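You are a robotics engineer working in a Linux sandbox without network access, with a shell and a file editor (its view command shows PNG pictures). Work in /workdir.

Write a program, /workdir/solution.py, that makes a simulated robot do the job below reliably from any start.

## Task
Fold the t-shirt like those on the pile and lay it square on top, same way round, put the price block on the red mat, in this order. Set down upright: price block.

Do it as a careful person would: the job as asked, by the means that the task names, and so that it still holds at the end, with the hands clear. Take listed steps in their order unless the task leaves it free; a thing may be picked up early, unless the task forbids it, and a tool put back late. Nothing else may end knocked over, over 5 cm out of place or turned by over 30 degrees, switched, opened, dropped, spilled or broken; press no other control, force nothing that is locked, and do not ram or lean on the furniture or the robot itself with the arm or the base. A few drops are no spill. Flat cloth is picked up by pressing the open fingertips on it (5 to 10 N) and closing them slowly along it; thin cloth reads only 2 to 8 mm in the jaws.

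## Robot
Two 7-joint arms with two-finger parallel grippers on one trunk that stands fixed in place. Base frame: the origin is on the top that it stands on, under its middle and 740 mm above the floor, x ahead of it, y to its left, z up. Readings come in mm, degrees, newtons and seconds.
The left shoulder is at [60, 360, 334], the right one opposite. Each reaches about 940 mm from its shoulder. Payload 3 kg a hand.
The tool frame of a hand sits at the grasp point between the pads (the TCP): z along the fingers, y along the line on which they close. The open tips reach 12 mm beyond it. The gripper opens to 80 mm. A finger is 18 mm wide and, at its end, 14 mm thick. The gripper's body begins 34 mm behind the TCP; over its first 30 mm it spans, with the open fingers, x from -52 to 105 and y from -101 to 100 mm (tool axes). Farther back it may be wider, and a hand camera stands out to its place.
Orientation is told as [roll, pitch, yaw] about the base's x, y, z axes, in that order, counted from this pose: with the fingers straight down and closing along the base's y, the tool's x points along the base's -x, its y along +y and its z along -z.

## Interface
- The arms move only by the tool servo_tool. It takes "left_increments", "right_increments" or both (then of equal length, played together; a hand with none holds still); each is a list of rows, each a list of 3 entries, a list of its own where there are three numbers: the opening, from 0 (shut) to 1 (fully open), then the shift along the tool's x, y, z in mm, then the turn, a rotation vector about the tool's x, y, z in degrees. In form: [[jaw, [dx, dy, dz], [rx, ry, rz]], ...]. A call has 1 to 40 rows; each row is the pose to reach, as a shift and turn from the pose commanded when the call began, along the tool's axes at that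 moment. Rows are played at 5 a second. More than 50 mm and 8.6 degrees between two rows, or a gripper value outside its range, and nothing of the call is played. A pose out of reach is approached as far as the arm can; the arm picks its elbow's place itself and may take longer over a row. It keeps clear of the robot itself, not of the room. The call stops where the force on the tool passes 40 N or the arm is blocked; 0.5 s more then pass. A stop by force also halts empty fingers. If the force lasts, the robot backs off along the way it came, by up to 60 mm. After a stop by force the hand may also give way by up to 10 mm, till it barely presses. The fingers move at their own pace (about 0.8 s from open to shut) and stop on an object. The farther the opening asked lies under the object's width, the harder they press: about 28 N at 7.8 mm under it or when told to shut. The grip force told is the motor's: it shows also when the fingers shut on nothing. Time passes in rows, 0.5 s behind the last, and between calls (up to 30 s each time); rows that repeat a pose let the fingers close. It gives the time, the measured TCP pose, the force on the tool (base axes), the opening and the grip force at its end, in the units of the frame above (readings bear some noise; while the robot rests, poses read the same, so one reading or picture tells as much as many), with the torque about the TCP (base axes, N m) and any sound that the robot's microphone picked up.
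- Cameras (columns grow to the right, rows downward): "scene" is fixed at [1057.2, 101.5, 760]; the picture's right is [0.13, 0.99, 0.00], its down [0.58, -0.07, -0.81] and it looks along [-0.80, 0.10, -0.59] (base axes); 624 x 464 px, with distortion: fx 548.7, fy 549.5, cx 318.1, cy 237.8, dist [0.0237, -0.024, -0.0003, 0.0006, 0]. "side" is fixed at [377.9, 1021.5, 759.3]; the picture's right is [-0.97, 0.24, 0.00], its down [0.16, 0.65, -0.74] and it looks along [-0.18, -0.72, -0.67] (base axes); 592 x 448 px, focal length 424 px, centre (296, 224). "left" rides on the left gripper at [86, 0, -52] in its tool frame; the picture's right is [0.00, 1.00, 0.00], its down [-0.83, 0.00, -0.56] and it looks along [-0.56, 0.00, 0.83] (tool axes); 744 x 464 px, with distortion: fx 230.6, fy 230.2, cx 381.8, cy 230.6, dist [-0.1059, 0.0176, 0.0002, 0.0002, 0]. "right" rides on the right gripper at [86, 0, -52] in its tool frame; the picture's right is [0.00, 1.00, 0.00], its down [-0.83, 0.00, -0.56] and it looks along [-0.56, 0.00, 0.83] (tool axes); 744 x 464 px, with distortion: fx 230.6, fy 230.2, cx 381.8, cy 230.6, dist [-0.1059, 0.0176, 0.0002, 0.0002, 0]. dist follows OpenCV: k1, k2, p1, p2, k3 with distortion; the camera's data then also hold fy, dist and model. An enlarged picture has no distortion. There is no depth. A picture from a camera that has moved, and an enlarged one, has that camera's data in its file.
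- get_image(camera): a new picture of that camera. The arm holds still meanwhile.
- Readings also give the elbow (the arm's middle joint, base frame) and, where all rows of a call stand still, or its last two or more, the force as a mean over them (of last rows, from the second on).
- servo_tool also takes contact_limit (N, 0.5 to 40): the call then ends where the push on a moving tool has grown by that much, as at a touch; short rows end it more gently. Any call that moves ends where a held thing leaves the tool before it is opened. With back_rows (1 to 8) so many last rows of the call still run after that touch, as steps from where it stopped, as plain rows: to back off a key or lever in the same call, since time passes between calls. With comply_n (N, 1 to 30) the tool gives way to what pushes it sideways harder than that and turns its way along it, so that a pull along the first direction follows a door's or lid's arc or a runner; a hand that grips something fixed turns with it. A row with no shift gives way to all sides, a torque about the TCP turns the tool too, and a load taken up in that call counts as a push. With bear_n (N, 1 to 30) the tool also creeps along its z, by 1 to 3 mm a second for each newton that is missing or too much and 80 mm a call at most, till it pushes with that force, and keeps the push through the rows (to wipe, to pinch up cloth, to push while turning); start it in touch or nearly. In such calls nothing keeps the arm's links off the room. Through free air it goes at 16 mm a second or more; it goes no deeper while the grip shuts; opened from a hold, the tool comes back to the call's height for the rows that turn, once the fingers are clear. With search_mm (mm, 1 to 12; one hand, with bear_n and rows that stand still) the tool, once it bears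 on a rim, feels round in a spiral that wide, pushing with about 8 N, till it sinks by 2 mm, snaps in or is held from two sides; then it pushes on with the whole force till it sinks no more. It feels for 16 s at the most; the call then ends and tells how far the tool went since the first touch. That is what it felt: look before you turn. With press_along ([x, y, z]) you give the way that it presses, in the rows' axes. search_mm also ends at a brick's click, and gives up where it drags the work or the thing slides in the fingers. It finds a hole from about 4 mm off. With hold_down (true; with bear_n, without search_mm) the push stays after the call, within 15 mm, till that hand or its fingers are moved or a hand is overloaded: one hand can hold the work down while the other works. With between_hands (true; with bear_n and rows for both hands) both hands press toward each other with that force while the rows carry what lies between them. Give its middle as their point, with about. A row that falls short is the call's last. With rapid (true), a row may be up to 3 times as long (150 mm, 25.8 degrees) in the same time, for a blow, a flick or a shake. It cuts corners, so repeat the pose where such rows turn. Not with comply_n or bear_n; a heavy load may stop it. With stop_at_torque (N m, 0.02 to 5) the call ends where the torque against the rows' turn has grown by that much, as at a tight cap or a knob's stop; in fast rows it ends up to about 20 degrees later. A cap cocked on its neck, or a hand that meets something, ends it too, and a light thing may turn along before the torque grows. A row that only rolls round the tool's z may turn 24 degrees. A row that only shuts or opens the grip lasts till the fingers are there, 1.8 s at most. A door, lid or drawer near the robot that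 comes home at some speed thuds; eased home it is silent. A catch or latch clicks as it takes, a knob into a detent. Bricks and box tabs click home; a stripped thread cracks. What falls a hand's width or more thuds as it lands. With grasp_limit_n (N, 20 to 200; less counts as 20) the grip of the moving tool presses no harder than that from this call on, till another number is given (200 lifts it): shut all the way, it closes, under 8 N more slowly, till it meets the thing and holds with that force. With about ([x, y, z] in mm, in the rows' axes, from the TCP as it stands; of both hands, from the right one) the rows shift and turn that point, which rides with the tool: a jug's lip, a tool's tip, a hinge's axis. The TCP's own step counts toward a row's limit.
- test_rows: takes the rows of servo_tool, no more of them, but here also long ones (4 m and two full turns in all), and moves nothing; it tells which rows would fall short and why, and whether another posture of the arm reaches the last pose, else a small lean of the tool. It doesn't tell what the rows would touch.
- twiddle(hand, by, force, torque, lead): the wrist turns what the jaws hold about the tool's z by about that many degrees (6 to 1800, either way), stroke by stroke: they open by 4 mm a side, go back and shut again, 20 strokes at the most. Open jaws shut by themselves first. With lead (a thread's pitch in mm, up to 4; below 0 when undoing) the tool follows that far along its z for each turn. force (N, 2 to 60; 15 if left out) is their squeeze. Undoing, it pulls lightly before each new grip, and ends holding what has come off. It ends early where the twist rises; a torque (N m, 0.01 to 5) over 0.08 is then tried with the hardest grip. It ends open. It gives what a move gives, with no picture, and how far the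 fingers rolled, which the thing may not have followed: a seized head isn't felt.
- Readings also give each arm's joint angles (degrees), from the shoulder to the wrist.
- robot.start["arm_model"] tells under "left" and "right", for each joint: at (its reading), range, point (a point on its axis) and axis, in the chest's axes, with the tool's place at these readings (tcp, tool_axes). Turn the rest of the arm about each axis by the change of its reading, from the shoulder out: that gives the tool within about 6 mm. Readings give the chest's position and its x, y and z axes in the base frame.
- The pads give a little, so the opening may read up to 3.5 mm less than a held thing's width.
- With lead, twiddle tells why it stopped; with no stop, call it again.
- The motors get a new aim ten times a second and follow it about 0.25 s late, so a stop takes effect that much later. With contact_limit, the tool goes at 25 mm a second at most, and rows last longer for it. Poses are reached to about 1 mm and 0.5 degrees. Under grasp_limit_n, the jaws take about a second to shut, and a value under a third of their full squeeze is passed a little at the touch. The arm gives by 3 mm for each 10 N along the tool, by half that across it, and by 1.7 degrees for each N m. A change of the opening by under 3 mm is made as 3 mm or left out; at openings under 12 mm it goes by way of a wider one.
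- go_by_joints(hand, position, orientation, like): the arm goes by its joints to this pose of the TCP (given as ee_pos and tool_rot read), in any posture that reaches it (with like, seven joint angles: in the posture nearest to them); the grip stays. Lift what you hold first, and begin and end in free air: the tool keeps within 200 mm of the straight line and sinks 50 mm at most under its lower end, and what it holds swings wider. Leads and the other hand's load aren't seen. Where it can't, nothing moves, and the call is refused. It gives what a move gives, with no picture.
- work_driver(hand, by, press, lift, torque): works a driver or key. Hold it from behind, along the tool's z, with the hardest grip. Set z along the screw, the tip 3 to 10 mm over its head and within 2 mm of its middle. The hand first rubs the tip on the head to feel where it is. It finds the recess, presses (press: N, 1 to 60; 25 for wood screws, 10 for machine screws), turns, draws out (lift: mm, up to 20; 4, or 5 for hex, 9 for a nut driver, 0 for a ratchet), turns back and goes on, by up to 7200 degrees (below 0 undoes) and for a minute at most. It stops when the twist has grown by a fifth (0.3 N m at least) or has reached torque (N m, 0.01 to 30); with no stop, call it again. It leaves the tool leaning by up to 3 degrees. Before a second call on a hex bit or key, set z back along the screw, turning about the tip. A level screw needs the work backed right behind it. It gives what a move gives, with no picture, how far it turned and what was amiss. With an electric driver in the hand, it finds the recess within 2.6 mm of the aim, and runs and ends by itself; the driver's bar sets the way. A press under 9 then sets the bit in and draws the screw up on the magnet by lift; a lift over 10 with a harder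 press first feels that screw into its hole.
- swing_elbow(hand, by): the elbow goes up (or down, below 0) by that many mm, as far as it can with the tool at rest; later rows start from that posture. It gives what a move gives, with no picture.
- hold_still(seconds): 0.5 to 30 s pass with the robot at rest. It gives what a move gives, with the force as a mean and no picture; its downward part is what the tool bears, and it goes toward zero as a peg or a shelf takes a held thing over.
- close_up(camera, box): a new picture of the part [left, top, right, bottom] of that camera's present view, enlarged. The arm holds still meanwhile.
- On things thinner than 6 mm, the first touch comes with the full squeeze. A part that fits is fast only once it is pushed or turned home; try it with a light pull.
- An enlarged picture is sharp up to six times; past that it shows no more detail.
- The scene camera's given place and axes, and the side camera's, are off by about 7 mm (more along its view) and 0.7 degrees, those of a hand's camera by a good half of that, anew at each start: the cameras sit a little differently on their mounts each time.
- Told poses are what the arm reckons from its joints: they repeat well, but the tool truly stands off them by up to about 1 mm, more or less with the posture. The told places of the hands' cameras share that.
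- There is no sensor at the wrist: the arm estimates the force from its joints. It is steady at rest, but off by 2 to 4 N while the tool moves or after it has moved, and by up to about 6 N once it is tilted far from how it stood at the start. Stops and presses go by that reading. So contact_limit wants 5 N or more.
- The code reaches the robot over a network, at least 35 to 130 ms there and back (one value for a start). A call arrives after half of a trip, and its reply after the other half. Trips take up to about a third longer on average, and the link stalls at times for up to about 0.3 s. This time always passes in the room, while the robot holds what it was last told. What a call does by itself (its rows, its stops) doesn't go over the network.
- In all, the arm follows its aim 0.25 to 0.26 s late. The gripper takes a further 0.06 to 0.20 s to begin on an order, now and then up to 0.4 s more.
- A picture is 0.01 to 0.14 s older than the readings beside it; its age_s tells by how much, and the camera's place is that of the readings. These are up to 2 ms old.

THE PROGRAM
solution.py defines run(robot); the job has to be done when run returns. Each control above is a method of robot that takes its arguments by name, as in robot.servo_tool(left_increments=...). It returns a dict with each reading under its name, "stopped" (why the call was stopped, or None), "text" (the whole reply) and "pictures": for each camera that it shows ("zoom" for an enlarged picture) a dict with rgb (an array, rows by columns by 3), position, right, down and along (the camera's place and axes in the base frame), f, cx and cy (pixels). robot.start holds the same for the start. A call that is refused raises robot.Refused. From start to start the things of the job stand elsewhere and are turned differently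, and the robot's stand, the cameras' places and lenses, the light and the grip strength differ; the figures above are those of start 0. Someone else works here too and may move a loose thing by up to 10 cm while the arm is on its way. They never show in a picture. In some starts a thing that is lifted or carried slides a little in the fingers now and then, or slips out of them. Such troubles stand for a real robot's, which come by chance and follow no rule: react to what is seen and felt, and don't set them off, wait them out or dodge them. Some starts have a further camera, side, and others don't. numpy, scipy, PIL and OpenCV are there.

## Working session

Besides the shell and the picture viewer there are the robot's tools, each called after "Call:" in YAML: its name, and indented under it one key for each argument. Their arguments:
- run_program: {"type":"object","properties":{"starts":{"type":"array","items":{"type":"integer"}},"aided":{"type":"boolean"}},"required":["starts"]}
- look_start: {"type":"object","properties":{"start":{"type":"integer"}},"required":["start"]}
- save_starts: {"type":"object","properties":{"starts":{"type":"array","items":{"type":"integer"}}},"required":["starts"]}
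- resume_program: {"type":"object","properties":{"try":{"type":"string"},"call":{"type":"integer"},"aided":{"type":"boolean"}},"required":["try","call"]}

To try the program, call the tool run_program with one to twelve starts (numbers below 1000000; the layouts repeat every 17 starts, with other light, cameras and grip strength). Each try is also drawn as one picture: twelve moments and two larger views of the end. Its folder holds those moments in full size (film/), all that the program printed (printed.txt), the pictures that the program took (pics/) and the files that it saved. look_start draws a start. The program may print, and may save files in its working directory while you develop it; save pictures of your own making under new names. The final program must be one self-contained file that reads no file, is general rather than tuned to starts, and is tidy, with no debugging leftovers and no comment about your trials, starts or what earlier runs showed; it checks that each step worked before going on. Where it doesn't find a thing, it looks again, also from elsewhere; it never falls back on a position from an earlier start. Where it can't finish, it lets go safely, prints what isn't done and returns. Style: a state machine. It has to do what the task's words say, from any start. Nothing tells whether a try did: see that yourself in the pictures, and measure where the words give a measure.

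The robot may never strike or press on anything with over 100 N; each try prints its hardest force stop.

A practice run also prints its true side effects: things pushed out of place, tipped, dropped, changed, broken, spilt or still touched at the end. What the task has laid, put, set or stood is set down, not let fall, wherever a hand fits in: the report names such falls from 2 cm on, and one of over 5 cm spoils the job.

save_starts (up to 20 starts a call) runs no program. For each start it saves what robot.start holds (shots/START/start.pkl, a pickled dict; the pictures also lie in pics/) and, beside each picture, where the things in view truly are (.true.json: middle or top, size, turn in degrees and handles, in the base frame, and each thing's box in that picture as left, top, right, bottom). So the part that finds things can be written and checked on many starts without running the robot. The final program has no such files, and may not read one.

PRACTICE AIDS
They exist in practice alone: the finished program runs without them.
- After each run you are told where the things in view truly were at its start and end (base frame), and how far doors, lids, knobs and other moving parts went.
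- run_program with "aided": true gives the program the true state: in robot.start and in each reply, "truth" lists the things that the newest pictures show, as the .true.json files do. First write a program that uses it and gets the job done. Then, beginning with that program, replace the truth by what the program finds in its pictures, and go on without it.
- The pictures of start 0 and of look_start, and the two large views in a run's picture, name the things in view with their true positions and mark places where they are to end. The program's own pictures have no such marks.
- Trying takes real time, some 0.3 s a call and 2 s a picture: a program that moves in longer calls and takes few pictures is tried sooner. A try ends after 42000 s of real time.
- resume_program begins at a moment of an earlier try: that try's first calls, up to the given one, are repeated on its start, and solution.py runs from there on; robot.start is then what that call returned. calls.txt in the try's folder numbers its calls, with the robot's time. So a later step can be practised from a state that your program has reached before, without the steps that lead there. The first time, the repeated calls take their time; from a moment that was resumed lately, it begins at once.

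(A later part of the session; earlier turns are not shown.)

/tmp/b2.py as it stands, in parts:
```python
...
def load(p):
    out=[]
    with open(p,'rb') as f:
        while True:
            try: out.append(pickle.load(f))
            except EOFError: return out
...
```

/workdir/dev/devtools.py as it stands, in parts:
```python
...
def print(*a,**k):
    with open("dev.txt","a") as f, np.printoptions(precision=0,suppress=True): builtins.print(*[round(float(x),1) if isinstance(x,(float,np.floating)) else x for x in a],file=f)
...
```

```bash
cd /workdir && cat src/60_pile.py
```

```text
    # ------------------------------------------------------------------------ states: onto the pile

    SLID_OUT, OVERHANG, BARE = 42.0, 44.0, 42.0

    def see_sun(self, place, z):
        suns = Overhead(self.look_down(self.within_view(place)), z, self.edge).red_patches()[0]
        sun = min(suns, key=lambda sun: np.linalg.norm(sun.centre - place), default=None)
        if sun is None or np.linalg.norm(sun.centre - place) > 80:
            raise Setback("the print does not show where it should")
        return sun.centre

    def clear_front(self):
        """Sets the price block aside if it stands where the hands or the cloth have to pass."""
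        self.pile = self.see_slab(self.pile.centre, self.pile.base)
        block = self.see_block()
        spot = self.spot_behind_tray(block) if self.home.is_in_the_middle() else self.spot_beside_pile(block)
        if spot is None:
            return self.slide_tray_out
        self.move_block(block, spot, 0.0)
        return self.clear_front

    def spot_beside_pile(self, block):
        """The nearest place that leaves the hand room to reach under the pile's top shirt."""
        def in_the_way(xy, margin):
            along, across = self.pile.local(xy)
            return along < 390 and abs(across) < 80 + margin

        if not in_the_way(block.centre, 0):
            return None
        spots = [np.array([self.edge - 50, block.centre[1] + shift]) for shift in sorted(range(-300, 301, 10), key=abs)]
        spots = [spot for spot in spots if not in_the_way(spot, 20) and np.linalg.norm(spot - self.mat.centre) > 100]
        reach = self.table_reach(spots[0][1] + 55)
        return min(spots, key=lambda spot: spot[1] + 55 > reach)

    def spot_behind_tray(self, block):
        """With the pile in the middle, tray and block wait at the table's left end while the t-shirt is folded."""
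        self.aside = self.aside or max(self.table_reach(560.0) - 100, 370.0)
        spot = np.array([self.edge + self.OVERHANG - Slab.LENGTH - 52, self.aside + 40])
        return spot if np.linalg.norm(block.centre - spot) > 20 else None

    def slide_tray_out(self):
        """Pushes the pile's top shirt forward from behind, so that a finger can get under its fold."""
        pile = self.pile
        tray = self.see_slab(pile.centre, pile.base)
        short = self.SLID_OUT - pile.local(tray.centre)[0]
        if short < 8:
            return self.fetch_tray
        options, costs = [], []
        for offset, swing, tilt, side in itertools.product((0, 25, 50, 70), (0, 12, 24), (0, -10, 10), (-1, 1)):
            axes = jaws_along_x(side, tilt, -swing, tray.angle)
            contact = tray.point(-Slab.LENGTH / 2 - 4, offset)
            push = (tray.centre - contact) / (Slab.LENGTH / 2 + 4)

            def way(forward, z, **more):
                return Way(at(contact - 14 * tray.along + forward * push, tray.base + z) - FINGERTIP * axes[:, 2], axes, **more)
            options.append([way(-16, 68), way(-16, 9, step=20), way(short, 9, step=8), way(short - 8, 9), way(short - 8, 78)])
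            costs.append(0.2 * (offset + swing + abs(tilt)))
        plan = self.body.plan({"left": options}, {"left": costs})
        self.body.begin(plan)
        self.body.move({"left": [Way(jaw=0, rows=3)]})
        self.body.move(plan.ways)
        return self.slide_tray_out

    def ferry(self, source, target, depth, height):
        """Carries the tray, held by its fold, between the pile and the table's front edge."""
        hooking, releasing = (45, 15) if source.base else (15, 12), (40, 16) if target.base else (25, 10)
        options = []
        for side in (1, -1):
            ways = source.hook(side, depth, *hooking)
            for slab, out, step in ((source, False, 12), (source, True, 22), (target, True, 22), (target, False, 22)):
                over = Slab([max(slab.centre[0], 295), slab.centre[1]], slab.angle / 2, 0) if out else slab
                ways.append(over.way(side, 0, 4, Slab.THICKNESS, depth, 0, height - over.base, step=step))
            options.append(ways + target.release(side, depth, *releasing))
        plan = self.body.plan({"left": options})
        self.body.begin(plan)
        self.body.move(plan.part(0, 5))
        try:
            self.shut(["left"])
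            if abs(self.body.gap("left") - Slab.THICKNESS + 8) > 4:
                raise Missed("the fingers do not hold the tray alone")
        except Missed:
            self.body.move({"left": [Way(jaw=1.0, rows=4)] + plan.ways["left"][3::-1]})
            raise
        self.carry(plan.part(5, 6))
        self.carry(plan.part(6, 9))
        self.carry(plan.part(9, 11))
        self.body.move(plan.part(11))

    def fetch_tray(self):
        """Lays the pile's top shirt at the front edge: beside the folded one, or well aside while there is none."""
        last = self.tray or self.pile
        tray = self.see_slab(last.centre, last.base)
        if self.tray is None and self.pile.local(tray.centre)[0] < self.SLID_OUT - 12:
            return self.slide_tray_out
        y = self.aside if self.packet is None else self.packet.centre[1] + 235
        desk = Slab([self.edge + self.OVERHANG - Slab.LENGTH / 2, y], 0, 0)
        self.ferry(tray, desk, 28, 150)
        self.tray = desk
        if self.packet is not None:
            return self.check_packet
        return self.lift_heap if self.holder is None else self.take_tip

    def load_tray(self):
        """Lifts the folded shirt by both ends of its fold and lays it on the tray, collar first."""
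        packet = self.packet
        tray = self.tray = self.see_slab(self.tray.centre, 0)
        options, costs = {}, {}
        for hand, side in SIDE.items():
            across = packet.sides.mean() + 70 * side
            end = (self.edge + 2 - packet.point(0, across)[0]) / packet.along[0]
            gripped = packet.length / 2 - end
            hanging = max(packet.length, packet.sun_to_fold + 120) - gripped
            if gripped < 8:
                raise Setback("the fold does not overhang the front edge")
            grip, goal = packet.point(end, across), tray.point(Slab.LENGTH / 2 - self.BARE - gripped, 70 * side)
            options[hand], costs[hand] = [], []
            for first, tilt, second, last in itertools.product((0, 12), (15, 30, 45), (0, 15, 30), (35, 45)):
                def way(xy, z, tilt, yaw, swing, **more):
                    axes = jaws_along_x(side, tilt, -side * swing, yaw)
                    return Way(at(xy, z) - FINGERTIP * axes[:, 2], axes, **more)

                def taking(forward, z, tilt, **more):
                    return way(grip + forward * packet.along, z, tilt, packet.angle, first, **more)

                def laying(forward, z, tilt, **more):
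                    return way(goal + forward * tray.along, Slab.THICKNESS + z, tilt, tray.angle, second, **more)
                ready = taking(43, 34, 62)
                options[hand].append([
                    Way(ready.position + [10, 50 * side, 60], ready.axes, 1.0),
                    ready, taking(0, 8, 62, step=15), taking(-5, 50, 45, step=20),
                    taking(-50, 150, 20, step=25), taking(-110, hanging + 70, 5, step=25),
                    laying(-hanging - 25, hanging + 48, tilt, step=30), laying(-hanging - 19, hanging + 14, tilt, step=15),
                    laying(21 - hanging, hanging - 18, max(tilt, 20), step=15),
                    laying(-0.53 * hanging, 0.63 * hanging, max(tilt, 30), step=20), laying(-40, 60, last, step=20),
                    laying(0, 19, last, step=15), laying(0, 28, last, jaw=0.35, rows=3), laying(gripped + 22, 28, last, step=12),
                    laying(gripped + 30, 130, 30)])
                costs[hand].append(0.5 * first + 0.3 * (tilt + second + 45 - last))
        plan = self.body.plan(options, costs)
        self.body.begin(plan)
        self.body.move(plan.part(0, 3))
        self.shut(HANDS)
        self.carry(plan.part(3, 7))
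        self.carry(plan.part(7, 12))
        self.carry(plan.part(12))
        print("on tray", self.shirt_offset(tray))
        self.watch()
        return self.shove_pile_home if self.home.is_in_the_middle() else self.return_tray

    def shirt_offset(self, slab):
        """How far the folded shirt that lies on a pressed one is from being flush with its fold and its sides."""
        packet = self.packet
        sun = slab.local(self.see_sun(slab.centre, slab.base + Slab.THICKNESS + 20))
        return sun + [min(packet.sun_to_fold, 114) - Slab.LENGTH / 2, packet.sides.mean() - packet.sun[1]]

    def return_tray(self):
        """Takes the tray back to the pile, with the folded shirt on it."""
        target = Slab(self.pile.point(self.SLID_OUT - 10), self.pile.angle, self.pile.base)
        self.ferry(self.tray, target, max(28 - 4 * self.repeats, 18), 160)
        self.tray = None
        return self.push_tray_home

    def push_tray_home(self):
        """Pushes the tray back till it is flush with the shirts under it."""
        pile, options, costs = self.pile, [], []
        for yaw, lean in itertools.product((0, 180), (30, 40, 20)):
            axes = tool(pile.angle + yaw, lean * np.cos(np.radians(yaw)))

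            def way(forward, z, **more):
                return Way(at(pile.point(Slab.LENGTH / 2 + forward), pile.base + z) - FINGERTIP * axes[:, 2], axes, **more)
            options.append([way(90, 80, jaw=1.0), way(90, 11), way(4, 11, step=8), way(35, 13), way(50, 100)])
            costs.append(0.4 * abs(lean - 30))
        plan = self.body.plan({"left": options}, {"left": costs})
        self.body.begin(plan)
        self.body.move(plan.ways)
        return self.square_shirt if self.holder is None else self.take_tip

    def square_shirt(self):
        """Draws the folded shirt by the middle of its fold till its edges lie over those of the pile."""
        pile, top = self.pile, 3 * Slab.THICKNESS
        offset = self.shirt_offset(pile)
        print("offset", offset)
        self.watch()
        if offset[0] > -5 and abs(offset[1]) < 10 or offset[0] > 10 or self.repeats > 4:
            if -20 < offset[0] < 32 and abs(offset[1]) < 20:
                self.undone.remove("lay it square on the pile")
            return self.put_block
        rolled = 0.4 * np.clip(-offset[0] - 45, 0, 30)
        opening, forward = ((26, 0), (40, 4), (52, 8), (40, -8), (64, 0))[self.repeats if offset[0] < -25 else 0]
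        fold = pile.point(Slab.LENGTH / 2 + offset[0] - 8 + rolled + forward, offset[1])
        goal = pile.point(Slab.LENGTH / 2 - 3 + forward)
        options, costs = [], []
        for side, swing, tilt in itertools.product((1, -1), (0, -10, 10, -20, 20, -30), (0, 8)):
            axes = jaws_along_x(side, tilt, swing, pile.angle)

            def way(xy, z, **more):
                return Way(at(xy, top + z) - FINGERTIP * axes[:, 2], axes, **more)
            hover = way(fold, 8).position - 12 * axes[:, 2]
            options.append([Way(hover + 55 * UP, axes), Way(hover), way(goal, 10 + 0.1 * abs(swing), step=6), Way(jaw=0.3, rows=3),
                            way(goal, 80, step=20)])
            costs.append(1.6 * abs(swing) + 1.5 * tilt)
        plan = self.body.plan({"left": options}, {"left": costs})
        self.pinch(plan, opening / 80, 7)
        self.carry(plan.part(2))
        return self.square_shirt

    # ------------------------------------------------------------------------ states: a pile in the middle of the table

    def see_rest_of_pile(self):
        rest = self.see_slab(self.pile.centre, Slab.THICKNESS)
        self.pile = Slab(rest.centre, rest.angle, self.home.base)

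    def shove(self, goal):
        """Pushes what is left of the pile toward a pose with two open fingers, as far as one hand reaches."""
        body, (side, path) = self.body, self.pile.shoved_to(goal)
        behind = 8 + (FOLDED_WIDTH if side % 180 else Slab.LENGTH) / 2

        def way(slab, gap, offset=0, flip=0):
            ahead = direction(slab.angle + side)
            xy = slab.centre - (behind + gap) * ahead + offset * leftward(ahead)
            return Way(at(xy, 19), tool(slab.angle + side + flip), step=20 if gap > 0 else 10)

        choices = list(itertools.product((0, 14, -14), (0, 180)))
        for count, hand in itertools.product(range(len(path), 1, -2), [hand for hand in HANDS if hand != self.holder]):
            options = [[way(path[0], 12, *choice)] + [way(slab, -5, *choice) for slab in path[:count]] for choice in choices]
            options = [[Way(ways[0].position + [35, 0, 80], ways[0].axes)] + ways for ways in options]
            with contextlib.suppress(NoRoom):
                plan = body.plan({hand: options}, {hand: [abs(offset) + flip / 18 for offset, flip in choices]})
                if plan.clearance > 0:
                    break
        else:
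            return False
        body.begin(plan)
        body.move({hand: [Way(jaw=1.0, rows=3)]})
        body.move(plan.ways, may_stop=True)
        self.pile = min(path, key=lambda slab: np.linalg.norm(way(slab, -5).position - body.position(hand)))
        clear = body.position(hand) - at(15 * direction(self.pile.angle + side), 0)
        body.move({hand: [Way(clear), Way(clear + [30, 0, 90])]})
        return True

    def shove_pile_aside(self):
        """Pushes the pile to the right, while the right hand holds the t-shirt out of the way."""
        if not self.repeats:
            self.hang_at(np.array([400.0, -570.0, 640.0]))
        self.see_rest_of_pile()
        if not self.pile.is_in_the_middle():
            self.body.rest("left")
            self.hang_at(self.hanging_place("right"))
            return self.take_tip
        if not self.shove(Slab([self.edge - 100, -430], 0, 0)):
            raise NoRoom("the pile cannot be pushed aside")
        return self.shove_pile_aside

    def shove_pile_home(self):
        self.see_rest_of_pile()
        away = np.linalg.norm(self.pile.centre - self.home.centre)
        if away > 20 + 2 * self.repeats and self.shove(self.home):
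            return self.shove_pile_home
        if away > 45:
            self.undone.append("put the pile back where it stood")
        return self.return_tray

    # ------------------------------------------------------------------------ states: the price block

    def see_block(self):
        def finder(picture):
            return find_block(picture, self.edge)
        near = np.array([self.edge - 110, self.pile.centre[1] + 80]) if self.block_place is None else self.block_place
        block = self.search("price block", finder, self.search("price block", finder, near).centre, 290.0)
        self.block_place = block.centre
        return block

    def move_block(self, block, goal, level):
        """Carries the price block low over the table and sets it down on a surface at height `level`."""
        grip, options, costs, widths = 17.0, [], [], []
        for offset, pitch, spin, bow in itertools.product((0, 90, 180, 270), (0, 20, -20, 35), range(-90, 91, 30), (0, 50)):
            width = BLOCK_SIZE[0] if offset % 180 else BLOCK_SIZE[1]
            yaw, middle = block.angle + offset, (block.centre + goal) / 2 + [bow, 0]
            options.append([Way(at(block.centre, 140), tool(yaw, max(pitch, 0)), 1.0), Way(at(block.centre, 105), tool(yaw, pitch)),
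                            Way(at(block.centre, 58), jaw=min((width + 32) / 80, 1.0)), Way(at(block.centre, grip)),
                            Way(at(block.centre, grip + 17), step=10), Way(at(middle, grip + 17), tool(yaw + spin / 2, pitch), step=25),
                            Way(at(goal, grip + 17), tool(yaw + spin, pitch), step=25), Way(at(goal, grip + level - 8)),
                            Way(at(goal, 140))])
            costs.append(0.2 * (width + abs(pitch) + abs(wrap(block.angle + spin, 90))) + 0.05 * (abs(spin) + bow))
            widths.append(width)
        self.body.room.pile, self.body.room.pile_top = self.pile, 3 * Slab.THICKNESS + (38 if level else 0)
        try:
            plan = self.body.plan({"left": options}, {"left": costs})
            self.body.begin(plan)
        finally:
            self.body.room.pile = None
        width = widths[plan.option["left"]]
        again = find_block(self.picture("left"), self.edge)
        print("block", block.centre, block.angle, block.length, block.width, "again", again and (again.centre, again.angle))
        if self.repeats < 2 and (again is None or np.linalg.norm(again.centre - block.centre) > 11):
            raise Missed("the price block is no longer where it was seen")
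        self.body.move(plan.part(1, 3))
        self.body.move(plan.part(3, 4), contact_limit=8)
        self.shut(["left"])
        if abs(self.body.gap("left") - width) > 6:
            raise Missed("the price block sits askew in the fingers")
        self.block_place = goal
        self.carry(plan.part(4, 7), contact_limit=9)
        if self.body.move(plan.part(7, 8), may_stop=True, contact_limit=7):
            self.block_place = block.centre
            self.carry({"left": plan.ways["left"][6:3:-1]})
            raise Setback("nothing was felt under the price block")
        self.body.move({"left": [Way(jaw=min((width + 18) / 80, 1.0), rows=4), Way(at(goal, 140), step=25)]})

    def put_block(self):
        block = self.see_block()
        if np.abs(self.mat.local(block.centre)).max() < 10:
            self.undone.remove("put the price block on the red mat")
            return None
        self.move_block(block, self.mat.centre, MAT_SIZE[2])
        return self.put_block

    # ------------------------------------------------------------------------ the machine

    MOST_REPEATS, MOST_RESTARTS, MOST_TRIES = 5, 6, 30

    def after(self, state, setback):
        """The state that follows a setback, once the hands are empty and clear."""
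        print("SETBACK", state.__name__, setback)
        self.watch()
        with contextlib.suppress(Setback):
            self.let_go()
        cloth = (self.lift_heap, self.start_over, self.lay_out, self.lift_far_end, self.take_tip, self.spread_hem,
                 self.lay_flat, self.measure_shirt, self.fold_left_side, self.fold_right_side, self.fold_in_half, self.check_packet)
        if state == self.load_tray:
            return self.check_packet if self.tries[state] % 3 else self.start_over
        risky = cloth + (self.fetch_tray, self.return_tray)
        if state == self.shove_pile_aside:
            return self.start_over if self.tries[self.start_over] < self.MOST_RESTARTS else None
        if self.repeats < self.MOST_REPEATS and (isinstance(setback, Missed) or state not in risky):
            return state
        if state in cloth and self.tries[self.start_over] < self.MOST_RESTARTS:
            return self.start_over
        return None

    def run(self):
        state = self.survey
        while state is not None and self.tries[state] < self.MOST_TRIES:
            print("STATE", state.__name__, "call", self.body.robot.n)
            self.tries[state] += 1
            try:
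                following = state()
            except (Setback, ValueError, IndexError) as setback:  # the latter two: an outline that cannot be measured
                self.explain(setback)
                following = self.after(state, setback)
            state, self.repeats = following, self.repeats + 1 if following == state else 0
        with contextlib.suppress(Setback):
            self.let_go()
        print("UNDONE", self.undone)

    def explain(self, setback):
        pass

    def watch(self):
        pass
```

```bash
cd /workdir && cat dev/devtools.py dev/e13.py dev/story.sh; ls runs | tail -15
```

```text
import time, pickle, builtins, sys
def print(*a,**k):
    with open("dev.txt","a") as f, np.printoptions(precision=0,suppress=True): builtins.print(*[round(float(x),1) if isinstance(x,(float,np.floating)) else x for x in a],file=f)
class Logged:
    def __init__(self, robot):
        self._r = robot; self.start = robot.start; self.Refused = robot.Refused; self.n=0; self.t=robot.start["clock"]
    def __getattr__(self, name):
        def call(**kw):
            t=time.time()
            r = getattr(self._r, name)(**kw)
            self.n+=1
            with open("log.pkl", "ab") as f: pickle.dump((name, kw, {k: v for k, v in r.items() if k != "pictures"}), f)
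            if "clock" in r and name not in ("get_image","close_up"):
                hs=[h for h in HANDS if h+"_increments" in kw or kw.get("hand")==h]
                print("  #%d %s t=%.0f (+%.1f, real %.0f)"%(self.n,name[:5],r["clock"],r["clock"]-self.t,time.time()-t), *["%s %s %s F%s gap %s/%s"%(h[0].upper(),np.round(r[h+"_ee_pos"]).astype(int).tolist(),np.round(r[h+"_tool_rot"]).astype(int).tolist(),np.round(r[h+"_contact_force"]).astype(int).tolist(),r[h+"_finger_gap"],r[h+"_grip_force"]) for h in hs], "STOP "+r["stopped"][:110] if r["stopped"] else "")
            self.t=r.get("clock",self.t)
            return r
        return call
def tshirt(b):
    ts=[t for t in b.reading.get("truth",[]) if t["name"]=="yellow t-shirt"]
    if ts: b.known=ts[0]; print("  truth",*[np.array(ts[0][k]).astype(int).tolist() for k in ("own_corners","neck","top_z")],ts[0]["lies_open"])
    return getattr(b,"known",None)
def explain(b,name,p):
    room=b.room; out=[]; name=sys._getframe(2).f_code.co_name
    for hand,q in p.postures.items():
        arm=room.arms[hand]; centres,radii=arm.spheres(q),arm.radii
        moving,wrist,foot=arm.link>=2,arm.link>=5,arm.link<=1
        c,r=centres[:,moving],radii[moving]; fixed=room.TRUNK
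        own=np.linalg.norm(centres[:,wrist,None]-centres[:,None,foot],axis=3)
        d=dict(trunk=(np.linalg.norm(c[:,:,None]-fixed[:,:3],axis=3)-r[:,None]-fixed[:,3]),back=(c[:,:,0]-r)-room.back_wall,side=(c[:,:,1]-r)-WORKSPACE_SIDES[0],
          table=3*(np.hypot(np.maximum(c[:,:-1,0]-room.front_edge,0),np.maximum(c[:,:-1,2],0))-r[:-1]),joint=3*np.minimum(q-arm.low,arm.high-q),own=own-radii[wrist,None]-radii[foot],jerk=36-2*np.abs(np.diff(q,axis=0,prepend=q[:1]))+35)
        tcp=arm.pose(q)[0]
        for k,v in d.items():
            if v.min()<15:
                i=np.unravel_index(v.argmin(),v.shape); out.append("%s.%s%s=%d@%s"%(hand[0],k,i[1]+1 if k in("joint","jerk") else "",v.min(),tcp[i[0]].astype(int).tolist()))
    if len(p.postures)==2:
        v=room.between(p.postures)
        if v.min()<25: out.append("between=%d@%s"%(v.min(),room.arms["left"].pose(p.postures["left"])[0][v.argmin()].astype(int).tolist()))
    if name!="look_down" or p.clearance<15: print("PLAN",name,round(p.clearance),{h[0]:int(o) for h,o in p.option.items()},*out)
class Dev(Job):
    def watch(self):
        for c in ("scene","side"):
            try: self.body.call("get_image",camera=c)
            except NoRoom: pass
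        tshirt(self.body)
        if self.tray: self.slabs()
    def peek(self,strip):
        p=self.look_down(np.array([self.edge+230.0,strip.point(360)[1]]),300.0)
        g=Grid((self.edge-40,self.edge+120),strip.point(360)[1]+np.array([-130,130]),1.0); m=largest(opened(p.colours(g.points(0)).cloth,2))
        far=np.where(m,g.xy[...,0],0).max(0)-self.edge
        print("overhang",far[50:211:20],"max",far.max(),"median",np.median(far[60:200])); tshirt(self.body)
    def explain(self,e):
        import traceback
        if not isinstance(e,Setback): print("CRASH",traceback.format_exc())
    def slabs(self): print("  T",*["%s y%s t%s|"%(np.round(x["centre"]).astype(int).tolist(),x.get("yaw"),x.get("tilt")) for x in self.body.reading.get("truth",[]) if x["name"].startswith("folded")])
    def see_slab(self,*a):
        s=super().see_slab(*a); print("slab",s.centre,s.angle); self.slabs(); return s
    def named(self,p):
        t=tshirt(self.body)
        if not t: return ""
        d=np.linalg.norm(np.array(t["own_corners"])[:,:len(p)]-p,axis=1); return "%s(%d)"%(("hem0","hem1","sleeve2","sleeve3")[d.argmin()],d.min())
    def lift(self,hand,s,tip,*a): print("LIFT",hand,tip,self.named(tip),a[-1]); return super().lift(hand,s,tip,*a)
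    def choose_tip(self,tips,axis):
        t=super().choose_tip(tips,axis); print("TIPS holder",self.named(self.body.position(self.holder)),[p.astype(int).tolist() for p in tips],"took",t,self.named(t)); return t
    def see_shirt(self,*a):
        s=super().see_shirt(*a); tshirt(self.body); return s
def drive(job,state,most=40):
    n=0
    try:
        while state and n<most:
            print("STATE",state.__name__,"call",job.body.robot.n); job.tries[state]+=1; state=state(); n+=1
    except Setback as e: print("SETBACK",e); job.watch()
    except Exception:
        import traceback; print(traceback.format_exc())
def run(robot):
    job=Dev(Logged(robot)); job.MOST_RESTARTS=2; job.MOST_TRIES=9; job.MOST_REPEATS=3
    try: job.run()
    except Exception:
        import traceback; print(traceback.format_exc())
    print("END"); job.watch()
#!/bin/sh
# story.sh RUN [starts]: the condensed log
r=$1; shift
for d in $(if [ $# -gt 0 ]; then for s in "$@"; do echo runs/${r}_start$s; done; else ls -d runs/${r}_*; fi); do echo "== $d"
grep -v '^  #\|^  T\|^PLAN\|^  truth\|^slab\|^edge\|^END' $d/dev.txt | python3 -c "
import sys,re
out=[]
for l in sys.stdin:
    l=l.strip().replace('array','').replace('([','[').replace('])',']').replace('. ',' ').replace('.]',']').replace('.,',',')
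    if l.startswith('STATE'): w=l.split(); l=w[1]+'@'+w[3]
    elif l.startswith('TIPS'): l='T:'+l.split()[2]+'>'+l.split()[-1]
    elif l.startswith('FORCED'): l='F:'+l.split()[-1]
    elif l.startswith('LIFT'): l='L:'+l.split()[1][0]+l.split()[-2]
    elif l.startswith('hem'): l='hem:'+'/'.join(x[0] for x in l.split()[-4:-2])
    elif l.startswith('strip'): l='strip'
    elif l.startswith('overhang'): l='oh:'+l.split()[-1]
    elif l.startswith('packet'): l='P:'+'x'.join(l.split(']')[1].split()[1:3])+' F'+l.split()[-1]
    elif l.startswith('block') or l.startswith('[') or l[0].isdigit(): continue
    elif l.startswith('SETBACK'): l='\n  !! '+l[8:110]+'\n '
    out.append(re.sub(' +',' ',l))
print(' ',' '.join(out))"
done
036_start59
036_start60
036_start61
037_start63
037_start64
037_start65
037_start66
037_start67
037_start68
037_start69
037_start70
037_start71
037_start74
037_start77
037_start94
```

```bash
cd /workdir && grep -n "STATE put_block" runs/037_start77/dev.txt | head; awk '/STATE put_block/{f=1} f' runs/037_start77/dev.txt | cut -c1-200 | head -50; python3 - <<'E'
import json,glob
for s in range(17):
    fs=glob.glob('shots/%d/pics/*scene*.true.json'%s)
    if not fs: continue
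    t=json.load(open(fs[0]))
    t=t if isinstance(t,list) else t.get('things',t)
    print(s,[(x['name'][:9],[round(v) for v in (x.get('centre') or x.get('top') or x.get('middle'))][:2]) for x in t if 'mat' in x['name'] or 'block' in x['name']])
E
```

```text
293:STATE put_block call 235
305:STATE put_block call 247
317:STATE put_block call 259
STATE put_block call 235
  #236 go_by t=544 (+2.2, real 1) L [298, 416, 399] [0, 34, 0] F[0, 0, 1] gap 79.6/0.1 
  #238 go_by t=546 (+1.9, real 1) L [298, 415, 199] [0, 34, 0] F[1, 1, 2] gap 79.6/0.1 
PLAN move_block 21 {'l': 50}
  #240 go_by t=549 (+3.5, real 2) L [258, 415, 140] [0, 35, 3] F[1, 1, 1] gap 79.6/0.1 
block [257. 415.] 3.5 56.1 29.2 again (array([258., 416.]), np.float64(3.5))
  #242 servo t=550 (+1.5, real 1) L [257, 416, 58] [0, 35, 3] F[0, 2, 1] gap 59.5/0.0 
  #243 servo t=552 (+1.2, real 1) L [257, 415, 51] [-1, 35, 3] F[1, 0, 2] gap 59.5/0.1 STOP stopped in row 1 (left hand): the force on the tool changed by as much as was asked; the commanded pose now 
SETBACK put_block stopped in row 1 (left hand): the force on the tool changed by as much as was asked; the commanded pose now lies on the row's line, as far along as the tool got
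  truth [[143, 38, 80], [139, 95, 74], [153, 9, 81], [170, 34, 74]] [107, 40, 80] 116 0.2
  #246 servo t=553 (+1.7, real 1) L [257, 415, 51] [0, 35, 3] F[0, 1, 0] gap 79.6/0.1 
  #247 servo t=556 (+2.4, real 2) L [286, 416, 150] [0, 35, 4] F[0, 0, 0] gap 79.6/0.1 
STATE put_block call 247
  #248 go_by t=558 (+1.9, real 1) L [300, 415, 399] [0, 34, 0] F[0, 0, 0] gap 79.6/0.1 
  #250 go_by t=560 (+2.7, real 2) L [311, 355, 199] [0, 34, 0] F[0, 0, 0] gap 79.6/0.0 
PLAN move_block 24 {'l': 52}
  #252 go_by t=564 (+3.1, real 2) L [270, 356, 140] [0, 35, 0] F[1, 1, 1] gap 79.6/0.2 
block [271. 356.] 0.0 55.0 29.0 again (array([272., 356.]), np.float64(0.0))
  #254 servo t=565 (+1.4, real 1) L [272, 356, 58] [0, 35, 0] F[1, 0, 1] gap 59.5/0.0 
  #255 servo t=567 (+2.2, real 1) L [271, 356, 17] [0, 35, 0] F[0, 0, 1] gap 59.5/0.1 
  #256 servo t=569 (+1.7, real 1) L [271, 356, 17] [0, 35, 0] F[0, 0, 1] gap 28.1/24.4 
  #257 servo t=581 (+12.2, real 14) L [396, 114, 34] [0, 35, 60] F[1, 1, 0] gap 28.1/25.2 
  #258 servo t=582 (+1.5, real 2) L [396, 114, 20] [0, 35, 60] F[0, 0, 2] gap 28.1/25.3 STOP stopped in row 1 (left hand): the force on the tool changed by as much as was asked; the commanded pose now
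  #259 servo t=585 (+2.6, real 2) L [396, 114, 140] [0, 35, 60] F[0, 1, -2] gap 46.0/0.1 
STATE put_block call 259
  #260 go_by t=588 (+2.4, real 2) L [439, 115, 400] [0, 34, 0] F[0, 1, 0] gap 46.0/0.0 
  #261 servo t=589 (+1.4, real 1) L [439, 114, 399] [0, 34, 0] F[0, 1, 0] gap 80.0/0.0 
  #263 go_by t=591 (+1.7, real 1) L [436, 110, 199] [0, 34, 0] F[0, 0, 1] gap 80.0/0.1 
UNDONE []
END
  truth [[143, 38, 80], [139, 95, 74], [153, 9, 81], [170, 34, 74]] [107, 40, 80] 116 0.2
0 [('price blo', [302, 683]), ('red mat', [347, 515])]
1 [('price blo', [311, 762]), ('red mat', [347, 565])]
2 [('price blo', [277, 688]), ('red mat', [347, 565])]
3 [('price blo', [372, 685]), ('red mat', [347, 565])]
4 [('price blo', [309, 718]), ('red mat', [347, 515])]
5 [('price blo', [399, 756]), ('red mat', [397, 565])]
6 [('price blo', [398, 606]), ('red mat', [347, 565])]
7 [('price blo', [326, 578]), ('red mat', [397, 515])]
8 [('price blo', [396, 600]), ('red mat', [397, 465])]
9 [('price blo', [372, 234]), ('red mat', [397, 115])]
10 [('price blo', [381, 722]), ('red mat', [397, 565])]
11 [('price blo', [329, 719]), ('red mat', [347, 565])]
12 [('price blo', [372, 766]), ('red mat', [397, 515])]
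13 [('price blo', [425, 641]), ('red mat', [397, 515])]
14 [('price blo', [355, 674]), ('red mat', [347, 565])]
15 [('price blo', [384, 644]), ('red mat', [347, 565])]
16 [('price blo', [334, 724]), ('red mat', [397, 465])]
```

```bash
cd /workdir && cp -r src dev/src_037 && awk 'length>120{print FILENAME": "FNR": "length}' src/*.py | wc -l; grep -n "print(\|watch\|explain" src/*.py | cut -c1-110; cat dev/ed.py; python3 -m pyflakes --version; python3 -m pycodestyle --version; python3 -m black --version
```

```text
34
src/20_body.py:172:        explain(self, "", plan)
src/20_body.py:270:                print("REFUSED", refusal, hand, self.posture(hand), q)
src/50_job.py:139:        print("edge seen", seen, "felt", felt, touched)
src/50_job.py:147:        print("rim", y, rim)
src/50_job.py:361:        self.watch()
src/50_job.py:374:        print("hem", corners, near.is_hem, near.is_shoulder, shirt.area, shirt.sun and shirt
src/50_job.py:408:        print("flat", layout.hem, heading(layout.along), layout.widths.min(), layout.widths.
src/50_job.py:412:        print("sleeves", *sleeves)
src/50_job.py:464:        print("strip", strip.hem, heading(strip.along), strip.length, *[np.array([strip.reac
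src/50_job.py:495:        self.watch()
src/50_job.py:503:        print("packet", packet.centre, packet.angle, packet.length, packet.width, packet.sid
src/60_pile.py:145:        print("on tray", self.shirt_offset(tray))
src/60_pile.py:146:        self.watch()
src/60_pile.py:181:        print("offset", offset)
src/60_pile.py:182:        self.watch()
src/60_pile.py:293:        print("block", block.centre, block.angle, block.length, block.width, "again", again
src/60_pile.py:323:        print("SETBACK", state.__name__, setback)
src/60_pile.py:324:        self.watch()
src/60_pile.py:343:            print("STATE", state.__name__, "call", self.body.robot.n)
src/60_pile.py:348:                self.explain(setback)
src/60_pile.py:353:        print("UNDONE", self.undone)
src/60_pile.py:355:    def explain(self, setback):
src/60_pile.py:358:    def watch(self):
def sub(path, old, new, count=1):
    s=open(path).read()
    assert s.count(old)>=1, (path, old[:60])
    open(path,'w').write(s.replace(old,new,count))
def between(path, a, b, new):
    s=open(path).read(); i=s.index(a); j=s.index(b,i) if b else len(s)
    open(path,'w').write(s[:i]+new+s[j:])
J='/workdir/src/50_job.py'; P='/workdir/src/60_pile.py'; F='/workdir/src/40_find.py'; B='/workdir/src/20_body.py'; A='/workdir/src/10_arm.py'; H='/workdir/src/00_head.py'; S='/workdir/src/45_slab.py'; C='/workdir/src/30_picture.py'
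python3.13: No module named pyflakes
python3.13: No module named pycodestyle
python3.13: No module named black
```

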